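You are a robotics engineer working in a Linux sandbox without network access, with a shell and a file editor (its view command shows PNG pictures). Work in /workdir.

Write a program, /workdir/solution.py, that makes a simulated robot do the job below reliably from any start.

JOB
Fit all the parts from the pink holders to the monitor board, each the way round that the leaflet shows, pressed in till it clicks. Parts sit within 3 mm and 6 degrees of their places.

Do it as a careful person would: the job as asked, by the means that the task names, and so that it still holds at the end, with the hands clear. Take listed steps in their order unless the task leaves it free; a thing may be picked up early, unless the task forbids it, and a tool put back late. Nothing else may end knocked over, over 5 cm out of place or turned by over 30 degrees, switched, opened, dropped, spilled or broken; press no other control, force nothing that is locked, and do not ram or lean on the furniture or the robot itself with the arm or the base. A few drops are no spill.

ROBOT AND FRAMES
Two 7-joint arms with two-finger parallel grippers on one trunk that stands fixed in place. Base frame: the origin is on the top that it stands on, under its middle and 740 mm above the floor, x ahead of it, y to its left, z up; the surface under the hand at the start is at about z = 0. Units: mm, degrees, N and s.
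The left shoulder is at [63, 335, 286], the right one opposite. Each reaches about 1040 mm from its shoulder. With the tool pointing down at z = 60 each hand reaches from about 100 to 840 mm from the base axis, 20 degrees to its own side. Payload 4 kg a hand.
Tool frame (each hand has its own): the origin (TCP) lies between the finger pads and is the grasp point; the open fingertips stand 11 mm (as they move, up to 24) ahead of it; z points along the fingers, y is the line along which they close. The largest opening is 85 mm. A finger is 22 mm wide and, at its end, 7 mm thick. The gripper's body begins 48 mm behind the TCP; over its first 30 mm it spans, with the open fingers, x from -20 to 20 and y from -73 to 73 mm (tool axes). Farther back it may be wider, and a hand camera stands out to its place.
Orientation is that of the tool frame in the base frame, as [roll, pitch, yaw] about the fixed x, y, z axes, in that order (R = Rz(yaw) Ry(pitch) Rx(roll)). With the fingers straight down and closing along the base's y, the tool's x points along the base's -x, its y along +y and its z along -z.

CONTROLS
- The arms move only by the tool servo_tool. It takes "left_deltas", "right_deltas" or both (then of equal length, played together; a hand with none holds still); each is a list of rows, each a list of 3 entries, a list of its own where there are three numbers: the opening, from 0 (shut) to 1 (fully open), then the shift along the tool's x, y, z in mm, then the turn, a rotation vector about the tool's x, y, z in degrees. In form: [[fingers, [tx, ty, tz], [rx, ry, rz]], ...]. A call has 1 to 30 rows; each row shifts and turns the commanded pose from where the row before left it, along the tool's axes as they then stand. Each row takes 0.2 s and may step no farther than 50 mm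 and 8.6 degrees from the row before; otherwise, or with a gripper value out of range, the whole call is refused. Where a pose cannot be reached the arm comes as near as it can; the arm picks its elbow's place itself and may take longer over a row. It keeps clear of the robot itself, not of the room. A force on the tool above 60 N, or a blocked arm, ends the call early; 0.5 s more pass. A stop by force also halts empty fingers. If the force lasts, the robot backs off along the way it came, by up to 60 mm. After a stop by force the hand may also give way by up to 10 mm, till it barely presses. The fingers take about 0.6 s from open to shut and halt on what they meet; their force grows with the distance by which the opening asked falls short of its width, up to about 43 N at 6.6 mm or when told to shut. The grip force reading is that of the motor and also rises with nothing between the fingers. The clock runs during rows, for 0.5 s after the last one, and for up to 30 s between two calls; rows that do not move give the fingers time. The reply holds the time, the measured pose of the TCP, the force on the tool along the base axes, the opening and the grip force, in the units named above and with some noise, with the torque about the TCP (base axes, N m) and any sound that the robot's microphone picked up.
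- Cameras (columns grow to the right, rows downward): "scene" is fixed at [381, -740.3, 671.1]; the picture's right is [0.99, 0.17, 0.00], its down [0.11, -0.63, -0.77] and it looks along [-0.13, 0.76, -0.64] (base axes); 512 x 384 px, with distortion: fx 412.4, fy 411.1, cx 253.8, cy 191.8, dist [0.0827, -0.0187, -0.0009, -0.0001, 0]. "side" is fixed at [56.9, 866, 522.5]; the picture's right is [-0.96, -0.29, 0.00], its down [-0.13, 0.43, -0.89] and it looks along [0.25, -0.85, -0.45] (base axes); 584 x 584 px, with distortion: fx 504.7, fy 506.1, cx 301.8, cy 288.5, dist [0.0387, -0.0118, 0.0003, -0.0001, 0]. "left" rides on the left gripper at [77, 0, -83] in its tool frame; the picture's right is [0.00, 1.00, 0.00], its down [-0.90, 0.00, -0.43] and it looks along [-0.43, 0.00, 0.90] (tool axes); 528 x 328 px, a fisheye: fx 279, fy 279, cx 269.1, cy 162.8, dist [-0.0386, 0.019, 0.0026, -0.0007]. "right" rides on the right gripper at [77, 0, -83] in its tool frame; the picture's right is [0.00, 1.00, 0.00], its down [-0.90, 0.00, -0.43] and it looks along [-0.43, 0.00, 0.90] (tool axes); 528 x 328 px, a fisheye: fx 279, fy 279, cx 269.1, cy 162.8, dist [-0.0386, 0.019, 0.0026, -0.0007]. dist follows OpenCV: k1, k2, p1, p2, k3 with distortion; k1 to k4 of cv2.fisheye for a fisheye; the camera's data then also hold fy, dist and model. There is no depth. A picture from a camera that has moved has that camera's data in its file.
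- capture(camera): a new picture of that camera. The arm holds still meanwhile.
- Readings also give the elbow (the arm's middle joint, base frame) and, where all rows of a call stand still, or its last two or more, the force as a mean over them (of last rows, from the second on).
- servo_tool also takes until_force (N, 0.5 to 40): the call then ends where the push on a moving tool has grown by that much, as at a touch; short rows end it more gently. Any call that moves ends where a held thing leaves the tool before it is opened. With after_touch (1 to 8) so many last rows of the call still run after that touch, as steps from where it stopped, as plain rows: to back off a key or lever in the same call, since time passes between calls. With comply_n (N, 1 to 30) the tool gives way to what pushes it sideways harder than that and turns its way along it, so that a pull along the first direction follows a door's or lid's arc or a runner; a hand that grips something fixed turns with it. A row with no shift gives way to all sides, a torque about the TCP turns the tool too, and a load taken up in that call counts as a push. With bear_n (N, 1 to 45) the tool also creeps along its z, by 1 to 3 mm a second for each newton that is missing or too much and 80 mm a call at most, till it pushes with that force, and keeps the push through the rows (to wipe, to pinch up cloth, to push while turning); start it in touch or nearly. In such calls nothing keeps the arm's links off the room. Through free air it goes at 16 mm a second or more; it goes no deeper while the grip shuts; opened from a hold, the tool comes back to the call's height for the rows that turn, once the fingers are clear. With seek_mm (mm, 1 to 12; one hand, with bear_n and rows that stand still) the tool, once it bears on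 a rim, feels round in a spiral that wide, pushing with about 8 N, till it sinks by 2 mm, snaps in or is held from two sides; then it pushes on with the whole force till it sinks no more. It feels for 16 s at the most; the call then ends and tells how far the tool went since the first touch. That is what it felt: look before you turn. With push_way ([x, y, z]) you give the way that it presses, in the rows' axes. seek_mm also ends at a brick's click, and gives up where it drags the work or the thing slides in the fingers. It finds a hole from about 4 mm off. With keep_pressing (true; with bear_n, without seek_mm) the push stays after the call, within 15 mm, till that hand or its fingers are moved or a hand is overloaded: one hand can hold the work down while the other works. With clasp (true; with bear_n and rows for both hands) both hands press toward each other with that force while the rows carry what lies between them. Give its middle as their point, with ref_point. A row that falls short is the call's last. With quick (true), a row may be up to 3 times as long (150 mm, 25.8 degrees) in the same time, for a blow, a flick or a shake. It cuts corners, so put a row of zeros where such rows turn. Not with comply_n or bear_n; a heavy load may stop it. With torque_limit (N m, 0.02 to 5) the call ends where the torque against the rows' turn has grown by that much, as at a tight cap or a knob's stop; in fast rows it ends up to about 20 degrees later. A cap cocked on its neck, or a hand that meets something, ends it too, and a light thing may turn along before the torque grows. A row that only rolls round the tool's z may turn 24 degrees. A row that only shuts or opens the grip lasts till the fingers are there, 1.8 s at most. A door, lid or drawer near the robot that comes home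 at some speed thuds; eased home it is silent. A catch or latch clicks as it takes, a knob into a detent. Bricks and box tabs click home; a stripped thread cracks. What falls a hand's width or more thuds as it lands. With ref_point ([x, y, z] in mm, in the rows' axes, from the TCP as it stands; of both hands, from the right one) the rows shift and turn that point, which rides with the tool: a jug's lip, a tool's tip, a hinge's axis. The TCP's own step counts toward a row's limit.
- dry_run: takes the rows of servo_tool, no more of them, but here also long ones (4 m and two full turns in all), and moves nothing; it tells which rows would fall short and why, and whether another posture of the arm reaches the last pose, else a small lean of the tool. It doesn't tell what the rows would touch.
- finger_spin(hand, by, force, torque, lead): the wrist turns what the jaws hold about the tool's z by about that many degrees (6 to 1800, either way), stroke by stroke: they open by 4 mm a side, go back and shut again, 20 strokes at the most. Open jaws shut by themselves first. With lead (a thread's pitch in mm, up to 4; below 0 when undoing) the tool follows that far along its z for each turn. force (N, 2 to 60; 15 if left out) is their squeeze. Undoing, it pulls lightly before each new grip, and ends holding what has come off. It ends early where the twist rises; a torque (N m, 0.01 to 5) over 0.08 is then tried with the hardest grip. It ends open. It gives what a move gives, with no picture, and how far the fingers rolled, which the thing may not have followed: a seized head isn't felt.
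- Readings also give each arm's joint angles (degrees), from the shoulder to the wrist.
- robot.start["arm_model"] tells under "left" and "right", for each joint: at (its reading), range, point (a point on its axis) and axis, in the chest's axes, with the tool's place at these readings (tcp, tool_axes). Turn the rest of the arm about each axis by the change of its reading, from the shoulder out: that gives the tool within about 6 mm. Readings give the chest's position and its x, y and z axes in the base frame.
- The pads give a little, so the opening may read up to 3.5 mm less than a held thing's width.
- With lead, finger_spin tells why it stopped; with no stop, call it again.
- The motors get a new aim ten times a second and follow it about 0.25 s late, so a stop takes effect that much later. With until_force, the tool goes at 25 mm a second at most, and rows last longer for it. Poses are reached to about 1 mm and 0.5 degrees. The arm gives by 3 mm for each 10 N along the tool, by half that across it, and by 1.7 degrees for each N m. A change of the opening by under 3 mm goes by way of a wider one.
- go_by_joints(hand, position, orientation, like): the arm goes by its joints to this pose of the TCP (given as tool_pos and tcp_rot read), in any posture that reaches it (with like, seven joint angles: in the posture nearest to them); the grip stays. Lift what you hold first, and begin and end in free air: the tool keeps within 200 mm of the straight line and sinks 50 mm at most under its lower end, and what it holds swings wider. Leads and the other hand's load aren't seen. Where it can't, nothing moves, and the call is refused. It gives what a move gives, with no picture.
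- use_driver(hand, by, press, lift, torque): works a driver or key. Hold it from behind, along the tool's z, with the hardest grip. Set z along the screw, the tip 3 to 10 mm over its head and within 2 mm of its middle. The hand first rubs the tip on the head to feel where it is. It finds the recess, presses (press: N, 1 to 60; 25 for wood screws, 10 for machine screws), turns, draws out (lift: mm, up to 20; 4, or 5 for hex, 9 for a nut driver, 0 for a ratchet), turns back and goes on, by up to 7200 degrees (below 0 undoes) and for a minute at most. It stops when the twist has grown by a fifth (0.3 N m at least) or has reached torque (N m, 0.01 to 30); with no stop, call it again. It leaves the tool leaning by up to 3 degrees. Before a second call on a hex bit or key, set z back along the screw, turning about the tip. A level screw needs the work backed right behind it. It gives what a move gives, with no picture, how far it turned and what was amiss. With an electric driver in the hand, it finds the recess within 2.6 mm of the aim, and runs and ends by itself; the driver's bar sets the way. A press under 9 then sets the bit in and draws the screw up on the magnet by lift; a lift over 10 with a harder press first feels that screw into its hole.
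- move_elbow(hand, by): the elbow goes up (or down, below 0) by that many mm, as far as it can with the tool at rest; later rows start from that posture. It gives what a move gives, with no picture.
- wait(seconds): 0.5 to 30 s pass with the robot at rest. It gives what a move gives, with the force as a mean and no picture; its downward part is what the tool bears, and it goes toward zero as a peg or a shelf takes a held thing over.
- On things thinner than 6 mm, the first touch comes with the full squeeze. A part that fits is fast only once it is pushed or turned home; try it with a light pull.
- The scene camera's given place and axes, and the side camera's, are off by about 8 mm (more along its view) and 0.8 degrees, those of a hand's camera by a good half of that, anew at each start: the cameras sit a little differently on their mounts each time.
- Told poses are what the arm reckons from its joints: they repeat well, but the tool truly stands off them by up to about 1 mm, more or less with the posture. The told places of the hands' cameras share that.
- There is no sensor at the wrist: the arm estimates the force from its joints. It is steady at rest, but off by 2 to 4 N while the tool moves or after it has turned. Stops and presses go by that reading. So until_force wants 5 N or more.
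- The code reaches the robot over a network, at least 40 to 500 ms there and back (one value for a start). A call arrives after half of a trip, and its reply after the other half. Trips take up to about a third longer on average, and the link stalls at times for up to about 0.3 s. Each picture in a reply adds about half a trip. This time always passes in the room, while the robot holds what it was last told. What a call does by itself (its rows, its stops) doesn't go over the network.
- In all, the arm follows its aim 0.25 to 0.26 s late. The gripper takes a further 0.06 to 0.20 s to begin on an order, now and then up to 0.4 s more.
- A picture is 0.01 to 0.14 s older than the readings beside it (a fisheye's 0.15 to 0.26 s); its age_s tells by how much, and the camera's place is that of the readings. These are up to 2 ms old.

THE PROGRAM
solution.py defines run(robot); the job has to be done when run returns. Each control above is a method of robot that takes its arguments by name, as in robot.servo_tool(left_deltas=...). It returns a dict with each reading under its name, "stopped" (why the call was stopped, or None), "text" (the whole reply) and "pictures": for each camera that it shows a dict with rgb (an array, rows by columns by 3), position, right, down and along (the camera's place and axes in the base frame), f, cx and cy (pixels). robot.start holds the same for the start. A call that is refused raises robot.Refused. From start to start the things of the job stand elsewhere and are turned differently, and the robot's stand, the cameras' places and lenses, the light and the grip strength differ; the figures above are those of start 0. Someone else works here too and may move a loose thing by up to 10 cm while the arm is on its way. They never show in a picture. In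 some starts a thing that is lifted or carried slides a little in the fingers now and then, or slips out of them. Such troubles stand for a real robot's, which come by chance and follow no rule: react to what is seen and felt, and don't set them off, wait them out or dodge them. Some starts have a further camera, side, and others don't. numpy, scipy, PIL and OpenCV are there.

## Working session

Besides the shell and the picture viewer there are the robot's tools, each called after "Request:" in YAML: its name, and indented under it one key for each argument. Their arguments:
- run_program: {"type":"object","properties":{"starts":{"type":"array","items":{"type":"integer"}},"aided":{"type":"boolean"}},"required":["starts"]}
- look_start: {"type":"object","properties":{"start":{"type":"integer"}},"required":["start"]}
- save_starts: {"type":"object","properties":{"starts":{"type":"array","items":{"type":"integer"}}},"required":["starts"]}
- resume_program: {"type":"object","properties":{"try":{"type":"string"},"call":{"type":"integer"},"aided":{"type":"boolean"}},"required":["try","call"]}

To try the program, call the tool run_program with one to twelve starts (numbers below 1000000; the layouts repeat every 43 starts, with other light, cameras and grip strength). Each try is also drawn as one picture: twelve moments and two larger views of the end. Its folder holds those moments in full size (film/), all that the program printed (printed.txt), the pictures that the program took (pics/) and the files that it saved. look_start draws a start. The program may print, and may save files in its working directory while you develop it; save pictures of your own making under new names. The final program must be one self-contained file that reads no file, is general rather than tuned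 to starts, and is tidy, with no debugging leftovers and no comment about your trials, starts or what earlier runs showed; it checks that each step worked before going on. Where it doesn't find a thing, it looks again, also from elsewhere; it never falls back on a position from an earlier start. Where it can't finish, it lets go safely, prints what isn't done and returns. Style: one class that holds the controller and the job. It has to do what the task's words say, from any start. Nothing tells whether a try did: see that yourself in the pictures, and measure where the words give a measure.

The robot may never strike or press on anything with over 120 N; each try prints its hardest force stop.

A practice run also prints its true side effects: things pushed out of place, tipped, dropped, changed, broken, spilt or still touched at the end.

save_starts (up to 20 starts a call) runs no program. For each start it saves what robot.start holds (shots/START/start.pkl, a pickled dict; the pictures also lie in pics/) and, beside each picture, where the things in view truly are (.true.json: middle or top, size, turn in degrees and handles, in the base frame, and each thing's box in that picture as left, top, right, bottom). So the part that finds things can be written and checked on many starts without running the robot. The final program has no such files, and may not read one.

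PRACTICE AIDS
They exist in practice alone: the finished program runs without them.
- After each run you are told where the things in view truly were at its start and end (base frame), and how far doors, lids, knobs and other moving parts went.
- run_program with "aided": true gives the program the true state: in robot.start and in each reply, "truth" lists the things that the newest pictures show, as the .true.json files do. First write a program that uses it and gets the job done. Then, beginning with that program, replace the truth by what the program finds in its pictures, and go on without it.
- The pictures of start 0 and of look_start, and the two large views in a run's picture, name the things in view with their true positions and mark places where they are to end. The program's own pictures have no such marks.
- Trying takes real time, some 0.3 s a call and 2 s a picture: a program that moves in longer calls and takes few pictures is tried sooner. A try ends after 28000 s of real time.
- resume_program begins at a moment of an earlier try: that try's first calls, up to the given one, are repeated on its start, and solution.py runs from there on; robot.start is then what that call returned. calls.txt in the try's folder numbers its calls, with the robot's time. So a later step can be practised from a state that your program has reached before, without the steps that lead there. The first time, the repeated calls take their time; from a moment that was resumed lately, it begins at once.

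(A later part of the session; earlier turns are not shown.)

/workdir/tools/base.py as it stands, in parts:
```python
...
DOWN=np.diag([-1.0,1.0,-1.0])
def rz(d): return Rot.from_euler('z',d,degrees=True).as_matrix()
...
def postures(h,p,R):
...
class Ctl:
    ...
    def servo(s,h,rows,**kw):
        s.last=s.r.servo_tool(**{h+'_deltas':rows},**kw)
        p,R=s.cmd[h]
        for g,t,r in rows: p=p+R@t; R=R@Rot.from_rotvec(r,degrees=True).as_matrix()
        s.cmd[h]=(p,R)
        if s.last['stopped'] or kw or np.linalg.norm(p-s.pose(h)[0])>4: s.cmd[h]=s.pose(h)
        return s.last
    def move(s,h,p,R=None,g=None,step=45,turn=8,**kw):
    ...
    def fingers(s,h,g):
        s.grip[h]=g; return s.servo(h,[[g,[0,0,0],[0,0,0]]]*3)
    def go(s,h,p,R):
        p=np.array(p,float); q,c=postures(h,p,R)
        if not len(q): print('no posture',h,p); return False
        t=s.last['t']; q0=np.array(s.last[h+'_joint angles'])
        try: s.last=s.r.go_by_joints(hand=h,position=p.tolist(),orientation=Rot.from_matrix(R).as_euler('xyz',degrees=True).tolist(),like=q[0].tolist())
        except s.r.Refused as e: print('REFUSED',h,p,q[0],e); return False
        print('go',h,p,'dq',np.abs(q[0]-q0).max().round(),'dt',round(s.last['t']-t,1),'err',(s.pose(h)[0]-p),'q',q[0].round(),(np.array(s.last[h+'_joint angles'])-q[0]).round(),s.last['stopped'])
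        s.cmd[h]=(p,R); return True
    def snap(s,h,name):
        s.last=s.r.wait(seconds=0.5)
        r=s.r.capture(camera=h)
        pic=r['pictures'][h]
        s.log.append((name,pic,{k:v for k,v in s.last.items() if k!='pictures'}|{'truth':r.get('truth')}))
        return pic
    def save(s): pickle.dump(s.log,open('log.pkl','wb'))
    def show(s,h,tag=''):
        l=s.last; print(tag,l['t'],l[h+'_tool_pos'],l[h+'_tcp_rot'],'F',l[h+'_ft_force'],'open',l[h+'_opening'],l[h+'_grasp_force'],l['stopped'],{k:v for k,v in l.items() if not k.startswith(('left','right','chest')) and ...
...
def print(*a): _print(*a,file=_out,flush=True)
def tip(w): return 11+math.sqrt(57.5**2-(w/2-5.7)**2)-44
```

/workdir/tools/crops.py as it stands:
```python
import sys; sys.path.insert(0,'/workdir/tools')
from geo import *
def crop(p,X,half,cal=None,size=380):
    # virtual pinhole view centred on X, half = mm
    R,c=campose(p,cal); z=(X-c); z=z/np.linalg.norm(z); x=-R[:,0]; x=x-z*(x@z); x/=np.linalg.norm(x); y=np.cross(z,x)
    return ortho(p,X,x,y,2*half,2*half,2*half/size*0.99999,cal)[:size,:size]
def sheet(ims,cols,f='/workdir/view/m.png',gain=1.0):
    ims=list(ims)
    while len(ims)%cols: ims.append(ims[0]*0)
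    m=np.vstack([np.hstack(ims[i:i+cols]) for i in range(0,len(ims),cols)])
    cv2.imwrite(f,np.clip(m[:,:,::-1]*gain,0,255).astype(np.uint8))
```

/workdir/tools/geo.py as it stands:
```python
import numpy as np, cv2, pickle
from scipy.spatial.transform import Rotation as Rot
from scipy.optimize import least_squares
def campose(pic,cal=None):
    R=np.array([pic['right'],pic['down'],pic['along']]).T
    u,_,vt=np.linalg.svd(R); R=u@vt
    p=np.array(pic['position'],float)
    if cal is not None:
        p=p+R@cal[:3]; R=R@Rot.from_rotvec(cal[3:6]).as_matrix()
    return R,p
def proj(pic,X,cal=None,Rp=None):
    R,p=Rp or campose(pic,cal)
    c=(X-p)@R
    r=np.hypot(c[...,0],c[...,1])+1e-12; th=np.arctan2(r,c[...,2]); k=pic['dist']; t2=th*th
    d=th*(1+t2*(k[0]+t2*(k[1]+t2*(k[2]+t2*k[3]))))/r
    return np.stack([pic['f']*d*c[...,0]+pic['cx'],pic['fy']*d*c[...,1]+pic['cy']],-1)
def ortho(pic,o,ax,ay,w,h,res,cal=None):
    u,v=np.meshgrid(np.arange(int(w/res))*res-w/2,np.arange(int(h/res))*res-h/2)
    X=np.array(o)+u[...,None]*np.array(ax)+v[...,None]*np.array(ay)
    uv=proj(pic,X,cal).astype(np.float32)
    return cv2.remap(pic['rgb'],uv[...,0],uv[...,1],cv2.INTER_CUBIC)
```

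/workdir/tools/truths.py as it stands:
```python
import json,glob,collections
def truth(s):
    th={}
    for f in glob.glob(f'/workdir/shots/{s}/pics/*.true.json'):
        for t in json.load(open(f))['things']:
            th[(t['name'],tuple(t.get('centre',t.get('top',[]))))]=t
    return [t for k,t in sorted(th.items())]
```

```bash
cd /workdir && cat tools/base.py > solution.py && cat >> solution.py <<'E'
SOCK={'cell sensing card':[(4,6),(4,-22),(4,-50)],'display module':[(-60,44)],'purple controller module':[(-72,-4)],'silver knob':[(6,44)],'round black buzzer':[(46,44)],'blue relay':[(54,0),(54,-42)],'orange terminal plug':[(-48,-50)],'green terminal plug':[(-88,-50)]}
SPEC={'cell sensing card':(8,8),'display module':(11.5,36),'purple controller module':(10.5,28),'silver knob':(11,20),'round black buzzer':(11,23),'blue relay':(16,15.5),'orange terminal plug':(12,12.4),'green terminal plug':(12,12.4)}
def run(robot):
    c=Ctl(robot); T={}
    for t in robot.start['truth']: T.setdefault(t['name'],[]).append(t)
    B=np.array(T['monitor main board'][0]['centre'])
    park={'left':[300,420,260],'right':[300,-380,260]}
    for h in park: c.go(h,park[h],rz(-90 if h=='left' else 90)@DOWN)
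    cur=None
    for name,socks in SOCK.items():
        depth,w=SPEC[name]
        for t,sk in zip(T.get(name,[]),socks):
            if t['tilt']>3: continue
            P=np.array(t['centre']); top=t['foot_top_z'][1]; H=top-t['foot_top_z'][0]
            h='left' if P[1]>B[1] else 'right'
            if cur and cur!=h: c.go(cur,park[cur],rz(-90 if cur=='left' else 90)@DOWN)
            cur=h
            S=np.array([B[0]+sk[1],B[1]-sk[0],17.9+H-depth+tip(w)]); 
            if 'knob' in name: S[2]+=6.5
            g=np.array([P[0],P[1],top-depth+tip(w)])
            cost=lambda p,y:min(list(postures(h,p,rz(y)@DOWN)[1])+[99])
            k=min((0,180),key=lambda k:cost(g,t['yaw']+k)+cost(g+[0,0,70],t['yaw']+k)+cost(S,-90+k))
            R=rz(t['yaw']+k)@DOWN; RS=rz(-90+k)@DOWN
            print('=====',name,h,t)
            c.fingers(h,(w+12)/85)
            if not c.go(h,g+[0,0,70],R): continue
            c.move(h,g,R,step=20); c.fingers(h,(w-3.5)/85); c.show(h,'gripped')
            c.move(h,g+[0,0,15],R,step=5); c.move(h,g+[0,0,90],R)
            c.go(h,S+[0,0,70],RS); c.move(h,S+[0,0,(16 if 'knob' in name else 10)],RS,step=20); c.fingers(h,0); c.show(h,'above'); c.snap(h,name+' above')
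            print('S',S)
            c.move(h,S+[0,0,-3],RS,step=1.5,until_force=6); c.show(h,'touch'); print(c.last['text'][:300])
            c.servo(h,[[0,[0,0,0],[0,0,0]]]*3,bear_n=25,seek_mm=4); c.show(h,'seek'); print(c.last['text'][:600])
            c.fingers(h,(w+8)/85); c.show(h,'open')
            c.move(h,S+[0,0,70],RS); c.snap(h,name+' done')
    c.save()
E
```

```text
(no output)
```

Request:
run_program:
  starts: [30]
  aided: true

```text
start 30: the program ran to its end; ended at 450 s after 196 calls; force stops 0; side effects: none; picture: runs/013_start30/film.png
truly, at the start (base frame, mm): cell sensing card middle [332.0, 314.0, 26.0], turned -88.0 degrees; cell sensing card middle [433.0, -218.0, 26.0], turned 86.0 degrees; cell sensing card middle [371.0, -214.0, 26.0], turned -94.0 degrees; purple controller module middle [465.0, 409.0, 9.0], turned -102.0 degrees; display module middle [286.0, 397.0, 10.0], turned -179.0 degrees; red clock module middle [269.0, -327.0, 8.0], turned 170.0 degrees; round black buzzer middle [181.0, 138.0, 11.0], turned -76.0 degrees; silver knob middle [172.0, -40.0, 9.0], turned -91.0 degrees; blue relay middle [470.0, 36.0, 17.0], turned 131.0 degrees; blue relay middle [196.0, 90.0, 17.0], turned 139.0 degrees; red blade fuse middle [174.0, 323.0, 2.0], turned 99.0 degrees; yellow blade fuse middle [291.0, -236.0, 7.0], turned 101.0 degrees; green terminal plug middle [177.0, 8.0, 12.0], turned -110.0 degrees; orange terminal plug middle [468.0, 145.0, 12.0], turned -3.0 degrees; monitor main board middle [355.0, 55.0, 19.0], turned -90.0 degrees; door lever middle [772.0, 712.0, 281.0], turned to -0.0 degrees (shut 0.0, open 40.0)
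truly, at the end (base frame, mm): cell sensing card middle [360.0, 52.0, 36.0], turned -91.0 degrees; cell sensing card middle [332.0, 53.0, 36.0], turned -91.0 degrees; cell sensing card middle [304.0, 53.0, 36.0], turned -91.0 degrees; purple controller module middle [351.0, 128.0, 27.0], turned -91.0 degrees; display module middle [399.0, 116.0, 28.0], turned -91.0 degrees; red clock module middle [269.0, -327.0, 8.0], turned 170.0 degrees; round black buzzer middle [398.0, 12.0, 32.0], turned -91.0 degrees; silver knob middle [398.0, 50.0, 34.0], turned -91.0 degrees; blue relay middle [353.0, 2.0, 34.0], turned -90.0 degrees; blue relay middle [311.0, 3.0, 34.0], turned -90.0 degrees; red blade fuse middle [174.0, 323.0, 2.0], turned 99.0 degrees; yellow blade fuse middle [292.0, -236.0, 7.0], turned 101.0 degrees; green terminal plug middle [305.0, 145.0, 29.0], turned -90.0 degrees; orange terminal plug middle [305.0, 105.0, 28.0], turned -90.0 degrees; monitor main board middle [354.0, 56.0, 19.0], turned -91.0 degrees; pink parts holder middle [363.0, 275.0, 8.0], turned -88.0 degrees
truly, parts that move: door lever turns from 0 (shut) to 40 (open) degrees: -0 at the start, -0 to -0 on the way, -0 at the end
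```

```bash
cd /workdir && grep -v '^go\|^t: \|^left\|^right' runs/013_start30/out.txt | cut -c1-330 | head -120
```

```text
===== cell sensing card left {'name': 'cell sensing card', 'centre': [332.0, 314.0, 26.0], 'size': [34.0, 8.0, 37.0], 'yaw': -88.0, 'tilt': 0, 'foot_top_z': [7.0, 44.0]}
gripped 22.9 [332.3, 313.6, 61.0] [-180.0, -0.1, 92.2] F [-2.1, 0.0, 1.0] open 8.0 8.6 None {}
above 31.7 [360.9, 51.5, 81.3] [179.8, 0.0, 90.0] F [-1.6, 0.3, 0.5] open 8.0 23.6 None {}
S [361.    51.    71.37]
STOP stopped in row 6 (left hand): the force on the tool changed by as much as was asked; the commanded pose now lies on the row's line, as far along as the tool got
touch 34.7 [361.3, 51.3, 76.8] [179.8, 0.0, 90.1] F [0.2, -0.1, 0.3] open 8.0 24.1 stopped in row 6 (left hand): the force on the tool changed by as much as was asked; the commanded pose now lies on the row's line, as far along as the tool got {'stopped in row 6 (left hand)': "the force on the tool changed by as much as was aske
seek 37.8 [361.6, 51.4, 70.7] [179.9, 0.0, 90.1] F [-0.7, -0.4, 0.5] open 8.0 24.1 stopped in row 3 (left hand): it sank and bears again, or is held from two sides; the commanded pose is now the measured one {'the left tool went since the first touch': [0.4, 0.0, -5.7], 'heard': 'snap', 'stopped in row 3 (left hand)': 'it sank a
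open 39.2 [361.6, 51.4, 70.7] [179.9, 0.0, 90.1] F [0.0, -0.4, -0.1] open 16.0 0.0 None {}
===== cell sensing card right {'name': 'cell sensing card', 'centre': [433.0, -218.0, 26.0], 'size': [34.0, 8.0, 37.0], 'yaw': 86.0, 'tilt': 0, 'foot_top_z': [7.0, 44.0]}
gripped 53.7 [432.4, -218.1, 60.3] [-179.9, -0.2, -94.1] F [-0.2, -1.0, 2.6] open 8.0 9.1 None {}
above 67.8 [333.4, 51.1, 81.4] [-180.0, 0.1, 89.9] F [2.8, 0.7, 5.2] open 8.0 24.1 None {}
S [333.    51.    71.37]
STOP stopped in row 8 (right hand): the force on the tool changed by as much as was asked; the commanded pose now lies on the row's line, as far along as the tool got
touch 71.0 [333.3, 51.5, 75.3] [-180.0, 0.0, 90.0] F [-0.7, 1.1, -0.6] open 8.0 23.2 stopped in row 8 (right hand): the force on the tool changed by as much as was asked; the commanded pose now lies on the row's line, as far along as the tool got {'stopped in row 8 (right hand)': "the force on the tool changed by as much as was 
seek 76.7 [333.3, 51.9, 69.7] [-179.9, 0.7, 89.9] F [-2.8, -1.0, -1.6] open 8.0 24.0 stopped in row 3 (right hand): it sank and bears again, or is held from two sides; the commanded pose is now the measured one {'the right tool went since the first touch': [0.1, 0.2, -5.2], 'heard': 'snap', 'stopped in row 3 (right hand)': 'it s
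open 78.3 [333.7, 52.0, 69.7] [-179.9, 0.7, 89.9] F [-1.6, -0.7, -1.9] open 16.0 0.1 None {}
===== cell sensing card right {'name': 'cell sensing card', 'centre': [371.0, -214.0, 26.0], 'size': [34.0, 8.0, 37.0], 'yaw': -94.0, 'tilt': 0, 'foot_top_z': [7.0, 44.0]}
gripped 88.2 [370.5, -214.0, 61.0] [179.9, -0.1, 85.8] F [-2.0, -0.7, -1.4] open 8.0 9.5 None {}
above 96.8 [304.7, 51.0, 81.2] [179.9, -0.2, 89.8] F [-1.8, 0.8, 0.1] open 8.0 23.6 None {}
S [305.    51.    71.37]
STOP stopped in row 7 (right hand): the force on the tool changed by as much as was asked; the commanded pose now lies on the row's line, as far along as the tool got
touch 99.9 [304.6, 50.7, 76.4] [179.9, -0.2, 89.9] F [0.5, -0.4, -0.7] open 8.0 23.6 stopped in row 7 (right hand): the force on the tool changed by as much as was asked; the commanded pose now lies on the row's line, as far along as the tool got {'stopped in row 7 (right hand)': "the force on the tool changed by as much as was 
seek 106.7 [306.2, 50.5, 70.6] [-179.6, -0.7, 89.9] F [0.4, -1.3, -0.2] open 8.0 24.1 stopped in row 3 (right hand): it sank and bears again, or is held from two sides; the commanded pose is now the measured one {'the right tool went since the first touch': [1.4, -0.2, -5.0], 'heard': 'snap', 'stopped in row 3 (right hand)': 'it
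open 108.1 [306.2, 50.5, 70.6] [-179.5, -0.7, 89.9] F [0.5, -0.7, -0.8] open 16.0 0.1 None {}
===== display module left {'name': 'display module', 'centre': [286.0, 397.0, 10.0], 'size': [80.0, 36.0, 19.0], 'yaw': -179.0, 'tilt': 0, 'foot_top_z': [0.0, 19.0]}
gripped 127.0 [286.6, 397.2, 30.6] [-179.9, 0.1, 1.2] F [-0.7, -1.1, 0.1] open 35.8 8.3 None {}
above 140.0 [399.1, 114.7, 58.7] [179.9, -0.1, 90.2] F [-0.2, -0.5, -1.0] open 35.8 23.1 None {}
S [399.   115.    48.57]
STOP stopped in row 6 (left hand): the force on the tool changed by as much as was asked; the commanded pose now lies on the row's line, as far along as the tool got
touch 143.0 [399.1, 115.1, 55.4] [179.8, -0.1, 90.2] F [-0.1, 1.3, 0.5] open 35.8 22.1 stopped in row 6 (left hand): the force on the tool changed by as much as was asked; the commanded pose now lies on the row's line, as far along as the tool got {'stopped in row 6 (left hand)': "the force on the tool changed by as much as was 
seek 149.0 [398.9, 116.0, 39.1] [-179.9, 0.1, 90.0] F [-1.2, 0.6, 0.8] open 35.5 21.8 stopped in row 3 (left hand): it sank and bears again, or is held from two sides; the commanded pose is now the measured one {'the left tool went since the first touch': [0.0, 0.7, -16.1], 'heard': 'snap', 'stopped in row 3 (left hand)': 'it sa
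open 150.4 [398.9, 116.0, 39.0] [-179.9, 0.1, 90.0] F [-0.5, 0.3, 0.5] open 43.5 0.1 None {}
===== purple controller module left {'name': 'purple controller module', 'centre': [465.0, 409.0, 9.0], 'size': [52.0, 28.0, 18.0], 'yaw': -102.0, 'tilt': 0, 'foot_top_z': [0.0, 18.0]}
gripped 160.9 [464.9, 409.2, 31.5] [179.9, 0.0, 78.1] F [-0.5, 0.0, -1.0] open 28.2 9.4 None {}
above 170.7 [351.4, 127.3, 59.1] [179.9, 0.2, 89.8] F [-0.1, -1.1, 0.1] open 28.2 22.4 None {}
S [351.  127.   49.3]
STOP stopped in row 7 (left hand): the force on the tool changed by as much as was asked; the commanded pose now lies on the row's line, as far along as the tool got
touch 173.8 [350.8, 127.1, 54.7] [179.9, 0.2, 90.1] F [0.5, 1.4, -2.0] open 28.2 23.1 stopped in row 7 (left hand): the force on the tool changed by as much as was asked; the commanded pose now lies on the row's line, as far along as the tool got {'stopped in row 7 (left hand)': "the force on the tool changed by as much as was a
seek 181.8 [351.1, 126.6, 47.2] [-179.6, -1.0, 89.7] F [-0.4, 1.0, -1.1] open 28.2 22.0 stopped in row 3 (left hand): it sank and bears again, or is held from two sides; the commanded pose is now the measured one {'the left tool went since the first touch': [0.2, -0.5, -6.8], 'heard': 'snap', 'stopped in row 3 (left hand)': 'it 
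open 183.2 [351.1, 126.6, 47.1] [-179.6, -1.0, 89.7] F [-0.7, 1.4, -0.3] open 35.8 0.0 None {}
===== silver knob right {'name': 'silver knob', 'centre': [172.0, -40.0, 9.0], 'size': [20.0, 20.0, 17.0], 'yaw': -91.0, 'tilt': 0, 'foot_top_z': [0.0, 17.0]}
gripped 199.2 [171.6, -40.3, 30.5] [179.9, 0.0, 88.8] F [-0.3, -3.8, -2.6] open 19.8 8.2 None {}
above 207.7 [398.9, 49.3, 70.9] [179.9, 0.0, 90.0] F [-2.0, -1.0, -2.5] open 19.8 24.0 None {}
S [399.    49.    54.74]
STOP stopped in row 13 (right hand): the force on the tool changed by as much as was asked; the commanded pose now lies on the row's line, as far along as the tool got
touch 212.0 [398.6, 49.6, 55.6] [179.9, 0.0, 90.0] F [1.8, 0.7, 0.9] open 19.8 24.2 stopped in row 13 (right hand): the force on the tool changed by as much as was asked; the commanded pose now lies on the row's line, as far along as the tool got {'heard': 'snap', 'stopped in row 13 (right hand)': "the force on the tool changed 
seek 223.0 [398.8, 50.5, 40.0] [-179.9, 0.0, 89.9] F [0.5, -1.2, 0.8] open 19.5 23.5 stopped in row 3 (right hand): it sank and bears again, or is held from two sides; the commanded pose is now the measured one {'the right tool went since the first touch': [0.0, 1.1, -15.5], 'heard': 'pop', 'stopped in row 3 (right hand)': 'it s
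open 224.4 [398.9, 50.5, 40.0] [-179.9, 0.0, 89.9] F [0.8, -0.9, -0.4] open 28.5 0.2 None {}
===== round black buzzer left {'name': 'round black buzzer', 'centre': [181.0, 138.0, 11.0], 'size': [23.0, 23.0, 21.0], 'yaw': -76.0, 'tilt': 0, 'foot_top_z': [0.0, 21.0]}
gripped 244.4 [181.4, 137.9, 34.7] [180.0, 0.2, -75.9] F [-0.5, 0.8, -0.5] open 23.0 8.8 None {}
above 256.8 [398.6, 9.3, 61.7] [179.8, -0.1, -90.1] F [0.0, 0.7, -0.9] open 24.0 23.8 None {}
S [399.     9.    52.11]
STOP stopped in row 5 (left hand): the force on the tool changed by as much as was asked; the commanded pose now lies on the row's line, as far along as the tool got
touch 259.6 [399.0, 8.7, 60.0] [179.8, -0.1, -90.1] F [0.0, -0.5, 1.1] open 24.0 22.7 stopped in row 5 (left hand): the force on the tool changed by as much as was asked; the commanded pose now lies on the row's line, as far along as the tool got {'stopped in row 5 (left hand)': "the force on the tool changed by as much as was a
seek 270.9 [397.1, 12.7, 40.9] [-177.4, -0.4, -88.7] F [-0.2, 0.5, 2.2] open 22.4 19.8 stopped in row 3 (left hand): it sank and bears again, or is held from two sides; the commanded pose is now the measured one {'the left tool went since the first touch': [-2.4, 4.1, -18.9], 'stopped in row 3 (left hand)': 'it sank and bears ag
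open 272.3 [396.9, 12.9, 40.1] [-177.4, -0.4, -88.7] F [-0.9, 0.4, 0.7] open 31.4 0.1 None {}
===== blue relay right {'name': 'blue relay', 'centre': [470.0, 36.0, 17.0], 'size': [23.0, 16.0, 33.0], 'yaw': 131.0, 'tilt': 0, 'foot_top_z': [0.0, 33.0]}
gripped 288.8 [470.1, 36.3, 41.5] [179.9, 0.1, -48.8] F [1.3, 1.4, 1.3] open 15.7 9.1 None {}
above 301.8 [354.7, 1.0, 69.4] [180.0, 0.0, 89.9] F [2.6, -0.4, 0.4] open 15.7 24.0 None {}
S [355.     1.    59.36]
STOP stopped in row 7 (right hand): the force on the tool changed by as much as was asked; the commanded pose now lies on the row's line, as far along as the tool got
touch 304.9 [354.9, 1.1, 64.7] [-180.0, 0.0, 89.8] F [-0.9, -0.2, 0.0] open 15.7 23.8 stopped in row 7 (right hand): the force on the tool changed by as much as was asked; the commanded pose now lies on the row's line, as far along as the tool got {'stopped in row 7 (right hand)': "the force on the tool changed by as much as was
seek 319.7 [354.1, 0.9, 57.1] [179.2, -0.9, 90.7] F [-1.4, 0.2, -0.5] open 15.7 23.7 stopped in row 3 (right hand): it sank and bears again, or is held from two sides; the commanded pose is now the measured one {'the right tool went since the first touch': [-0.6, -0.4, -7.3], 'heard': 'snap', 'stopped in row 3 (right hand)': 'it
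open 321.1 [354.1, 0.9, 57.1] [179.2, -0.9, 90.7] F [-1.6, 0.8, -0.9] open 23.7 0.1 None {}
===== blue relay left {'name': 'blue relay', 'centre': [196.0, 90.0, 17.0], 'size': [23.0, 16.0, 33.0], 'yaw': 139.0, 'tilt': 0, 'foot_top_z': [0.0, 33.0]}
gripped 346.2 [196.0, 90.4, 41.4] [180.0, -0.3, 139.2] F [3.6, 1.1, 0.3] open 15.7 8.7 None {}
above 358.9 [313.1, 1.4, 69.3] [179.9, -0.1, -90.1] F [-0.2, 1.2, -0.6] open 15.7 24.2 None {}
S [313.     1.    59.36]
STOP stopped in row 7 (left hand): the force on the tool changed by as much as was asked; the commanded pose now lies on the row's line, as far along as the tool got
touch 362.0 [312.7, 0.9, 64.6] [179.9, -0.1, -90.1] F [-0.2, -1.4, 0.7] open 15.7 23.5 stopped in row 7 (left hand): the force on the tool changed by as much as was asked; the commanded pose now lies on the row's line, as far along as the tool got {'stopped in row 7 (left hand)': "the force on the tool changed by as much as was 
seek 376.4 [310.6, 2.1, 57.3] [-179.2, -0.7, -89.5] F [-0.2, -0.8, 0.2] open 15.7 24.0 stopped in row 3 (left hand): it sank and bears again, or is held from two sides; the commanded pose is now the measured one {'the left tool went since the first touch': [-2.1, 1.3, -6.9], 'heard': 'snap', 'stopped in row 3 (left hand)': 'it s
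open 378.0 [310.5, 2.1, 57.2] [-179.2, -0.7, -89.5] F [-0.2, -0.4, 0.4] open 23.7 0.0 None {}
===== orange terminal plug left {'name': 'orange terminal plug', 'centre': [468.0, 145.0, 12.0], 'size': [13.0, 12.0, 23.0], 'yaw': -3.0, 'tilt': 0, 'foot_top_z': [0.0, 23.0]}
gripped 388.4 [468.3, 145.0, 35.6] [179.9, 0.1, -2.8] F [-0.7, -1.6, 0.4] open 12.5 8.6 None {}
above 398.3 [305.0, 103.2, 63.5] [179.9, 0.1, -89.8] F [-0.6, -1.0, 0.3] open 12.5 22.7 None {}
S [305.  103.   53.4]
STOP stopped in row 5 (left hand): the force on the tool changed by as much as was asked; the commanded pose now lies on the row's line, as far along as the tool got
touch 401.1 [304.1, 104.0, 58.9] [179.9, 0.1, -89.8] F [-0.8, 1.7, 1.2] open 12.5 23.0 stopped in row 5 (left hand): the force on the tool changed by as much as was asked; the commanded pose now lies on the row's line, as far along as the tool got {'stopped in row 5 (left hand)': "the force on the tool changed by as much as was 
seek 411.9 [304.9, 105.9, 50.7] [179.3, -2.4, -89.9] F [0.8, 1.4, 1.3] open 12.5 22.7 stopped in row 3 (left hand): it sank and bears again, or is held from two sides; the commanded pose is now the measured one {'the left tool went since the first touch': [0.8, 2.1, -7.6], 'heard': 'snap', 'stopped in row 3 (left hand)': 'it san
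open 413.3 [304.9, 105.9, 50.6] [179.3, -2.4, -89.9] F [1.0, 1.2, 0.7] open 20.5 0.0 None {}
===== green terminal plug right {'name': 'green terminal plug', 'centre': [177.0, 8.0, 12.0], 'size': [23.0, 12.0, 23.0], 'yaw': -110.0, 'tilt': 0, 'foot_top_z': [0.0, 23.0]}
gripped 431.1 [177.0, 8.1, 35.2] [179.8, 0.1, 69.8] F [-1.2, -0.9, -0.7] open 12.5 9.3 None {}
above 439.5 [304.7, 143.1, 63.6] [-180.0, 0.1, 90.1] F [-1.6, -0.1, -0.8] open 12.5 22.9 None {}
S [305.  143.   53.4]
STOP stopped in row 7 (right hand): the force on the tool changed by as much as was asked; the commanded pose now lies on the row's line, as far along as the tool got
touch 442.7 [305.3, 144.4, 58.7] [-180.0, 0.0, 90.1] F [1.0, 0.2, 0.3] open 12.5 22.6 stopped in row 7 (right hand): the force on the tool changed by as much as was asked; the commanded pose now lies on the row's line, as far along as the tool got {'stopped in row 7 (right hand)': "the force on the tool changed by as much as was
seek 446.3 [305.2, 145.0, 51.3] [-179.9, 0.4, 90.0] F [0.7, -0.6, 1.2] open 12.5 22.5 stopped in row 3 (right hand): it sank and bears again, or is held from two sides; the commanded pose is now the measured one {'the right tool went since the first touch': [-0.1, 0.6, -6.9], 'heard': 'snap', 'stopped in row 3 (right hand)': 'it
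ri
open 447.7 [305.1, 145.0, 51.3] [-179.9, 0.4, 90.0] F [1.2, -1.4, 0.7] open 20.5 0.0 None {}
```

View /workdir/runs/013_start30/film.png

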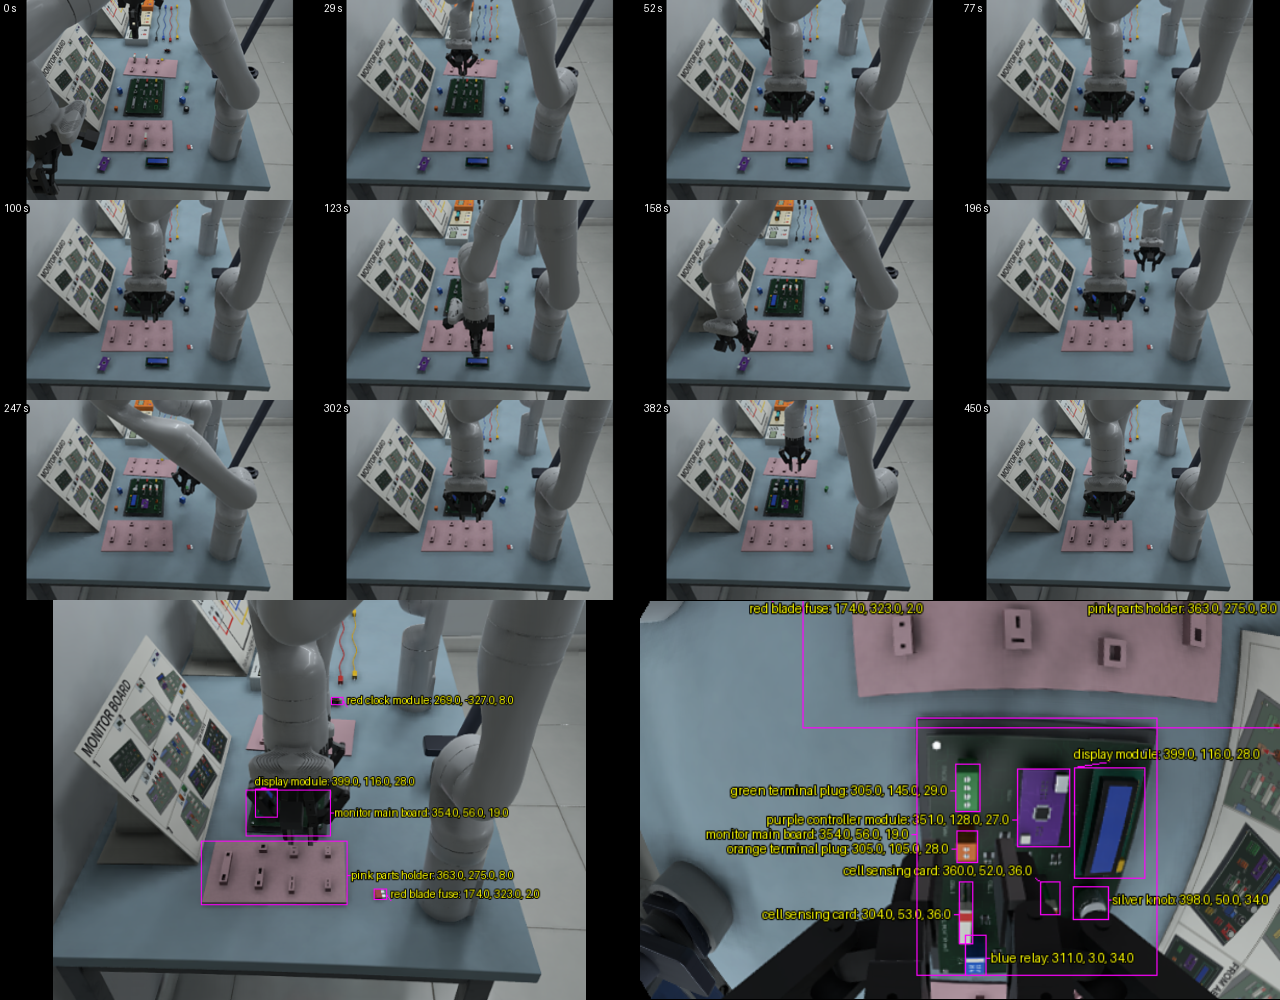

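```bash
cd /workdir
python3 - <<'E'
import sys; sys.path.insert(0,'/workdir/tools')
from crops import *
L=pickle.load(open('runs/013_start30/log.pkl','rb'))
print([(i,l[0]) for i,l in enumerate(L)])
ims=[cv2.resize(L[i][1]['rgb'][90:328,130:400],None,fx=2.3,fy=2.3,interpolation=cv2.INTER_CUBIC) for i in (0,6,8,10,11,12,13,14,18)]
sheet(ims,3,gain=1.5)
E
```

```text
[(0, 'cell sensing card above'), (1, 'cell sensing card done'), (2, 'cell sensing card above'), (3, 'cell sensing card done'), (4, 'cell sensing card above'), (5, 'cell sensing card done'), (6, 'display module above'), (7, 'display module done'), (8, 'purple controller module above'), (9, 'purple controller module done'), (10, 'silver knob above'), (11, 'silver knob done'), (12, 'round black buzzer above'), (13, 'round black buzzer done'), (14, 'blue relay above'), (15, 'blue relay done'), (16, 'blue relay above'), (17, 'blue relay done'), (18, 'orange terminal plug above'), (19, 'orange terminal plug done'), (20, 'green terminal plug above'), (21, 'green terminal plug done')]
```

View /workdir/view/m.png

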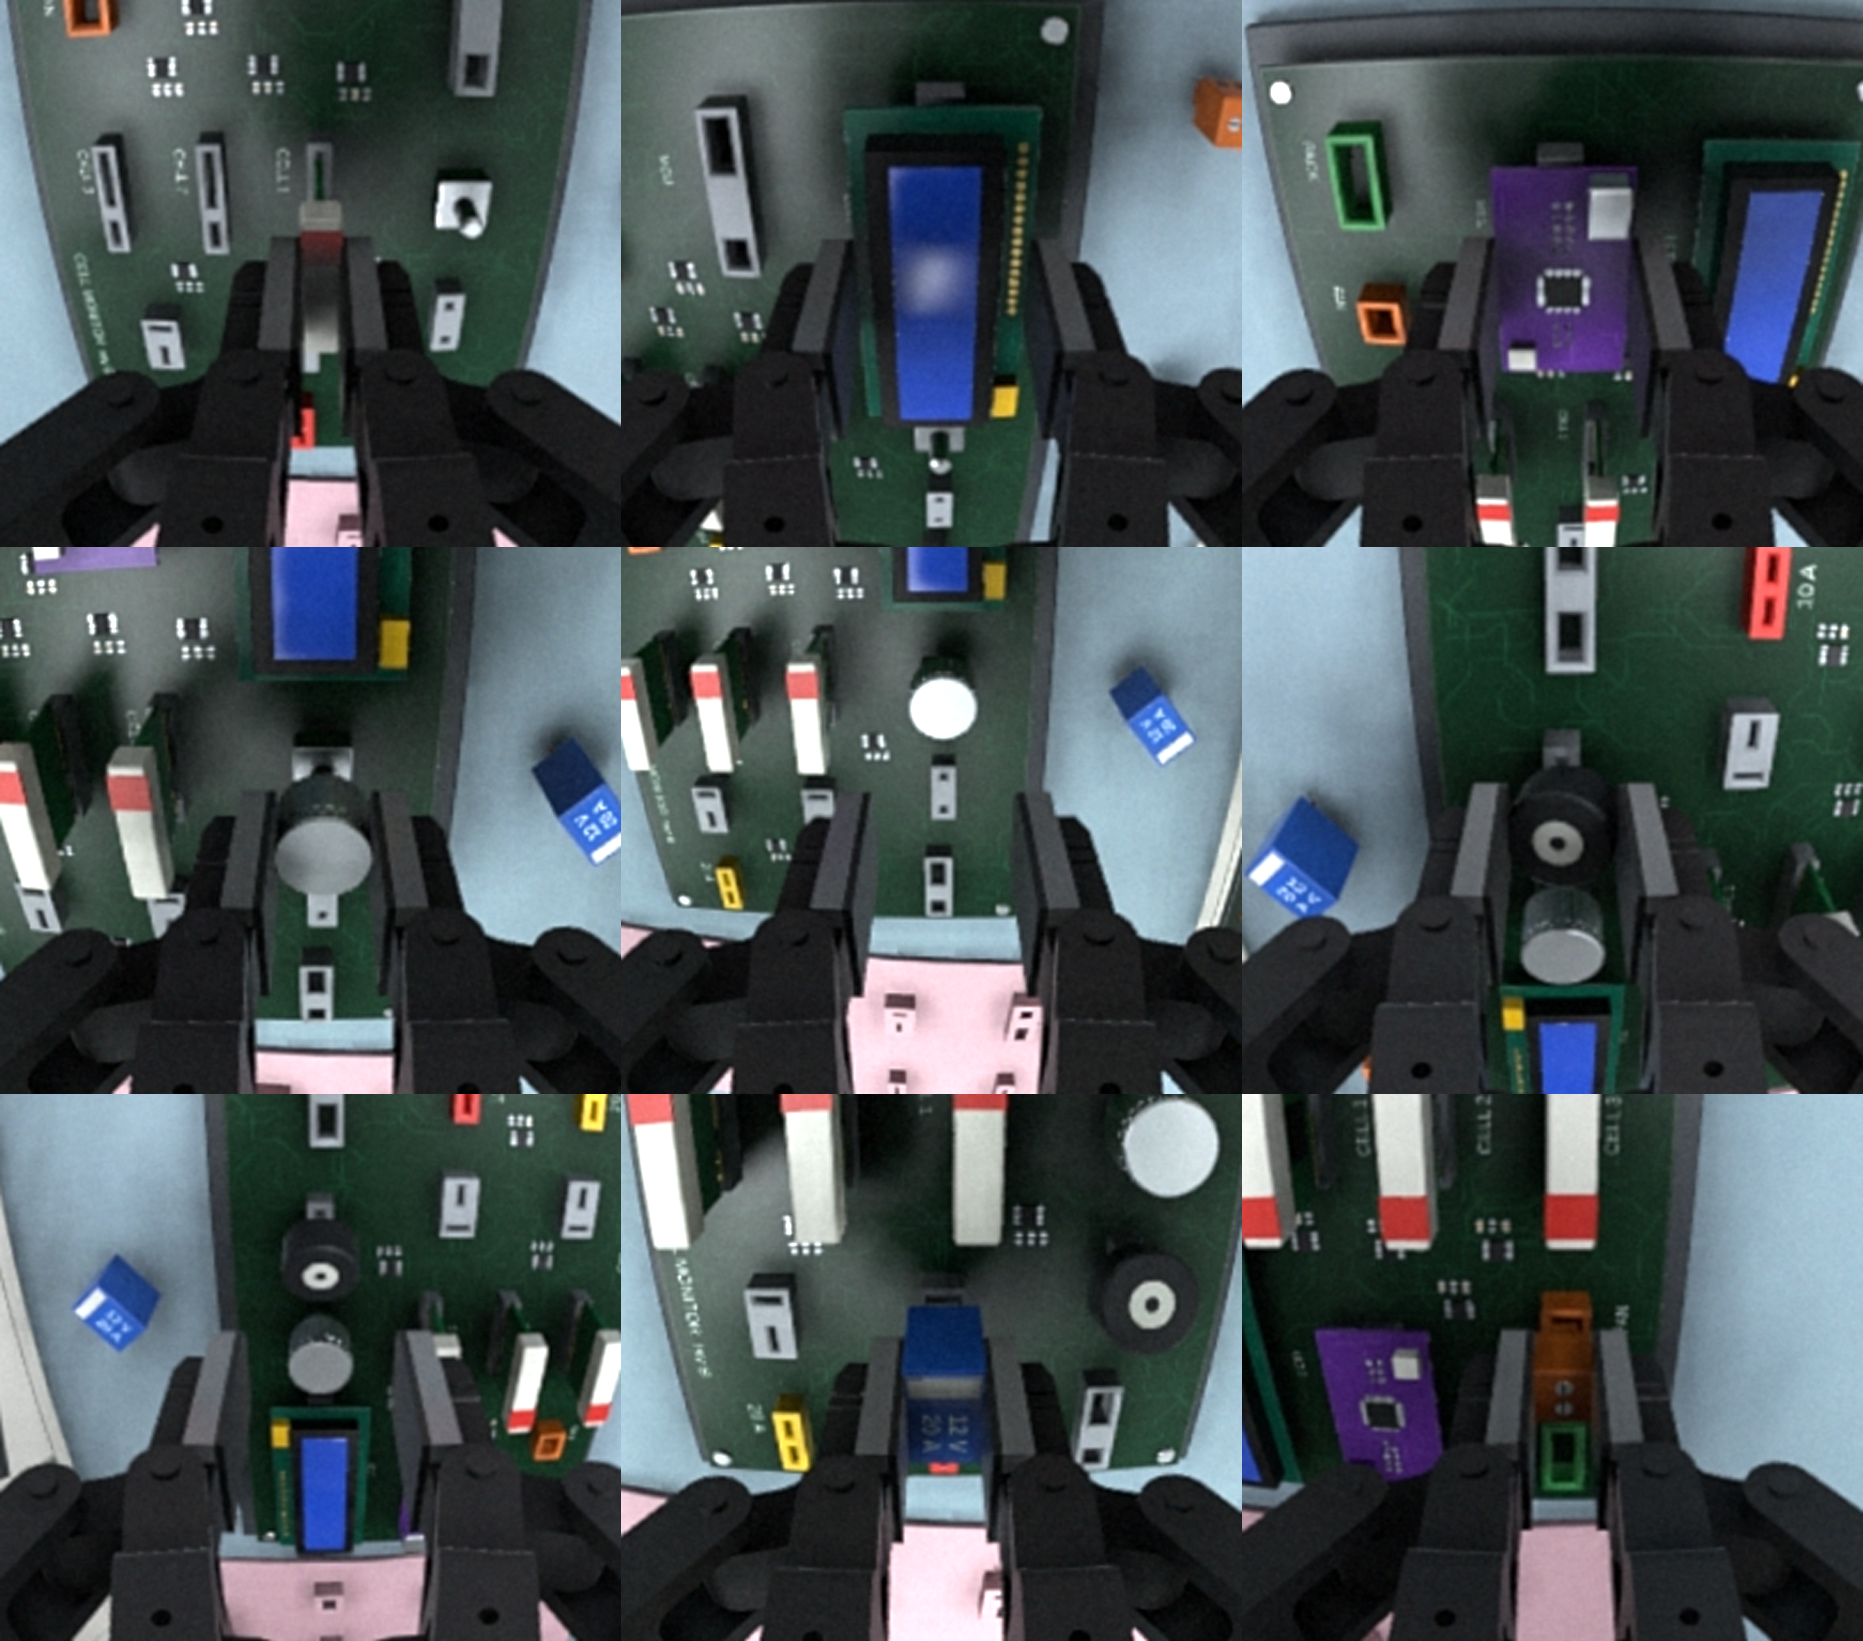

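```bash
cd /workdir && python3 - <<'E'
import sys; sys.path.insert(0,'/workdir/tools')
from truths import *
import numpy as np, cv2, pickle
names=set()
for s in range(43):
    T=truth(s); names|={t['name'] for t in T}
    B=[t for t in T if t['name']=='monitor main board'][0]
    o=[(np.array(t['centre'])-B['centre'])[:2].tolist()+[t['yaw']] for t in T if 'leaflet' in t['name']]
    hs=[(np.array(t['centre'])-B['centre'])[:2].tolist()+[t['yaw'],t['size'][:2]] for t in T if 'holder' in t['name']]
    print(s,B['centre'][:2],B['yaw'],o,hs)
print(names)
ims=[cv2.imread(f'shots/{s}/pics/'+[f for f in sorted(__import__('os').listdir(f'shots/{s}/pics')) if f.endswith('scene.png')][0]) for s in range(20)]
cv2.imwrite('view/m.png',np.vstack([np.hstack(ims[i:i+4]) for i in range(0,20,4)]))
E
```

```text
Traceback (most recent call last):
  File "<stdin>", line 7, in <module>
IndexError: list index out of range
```

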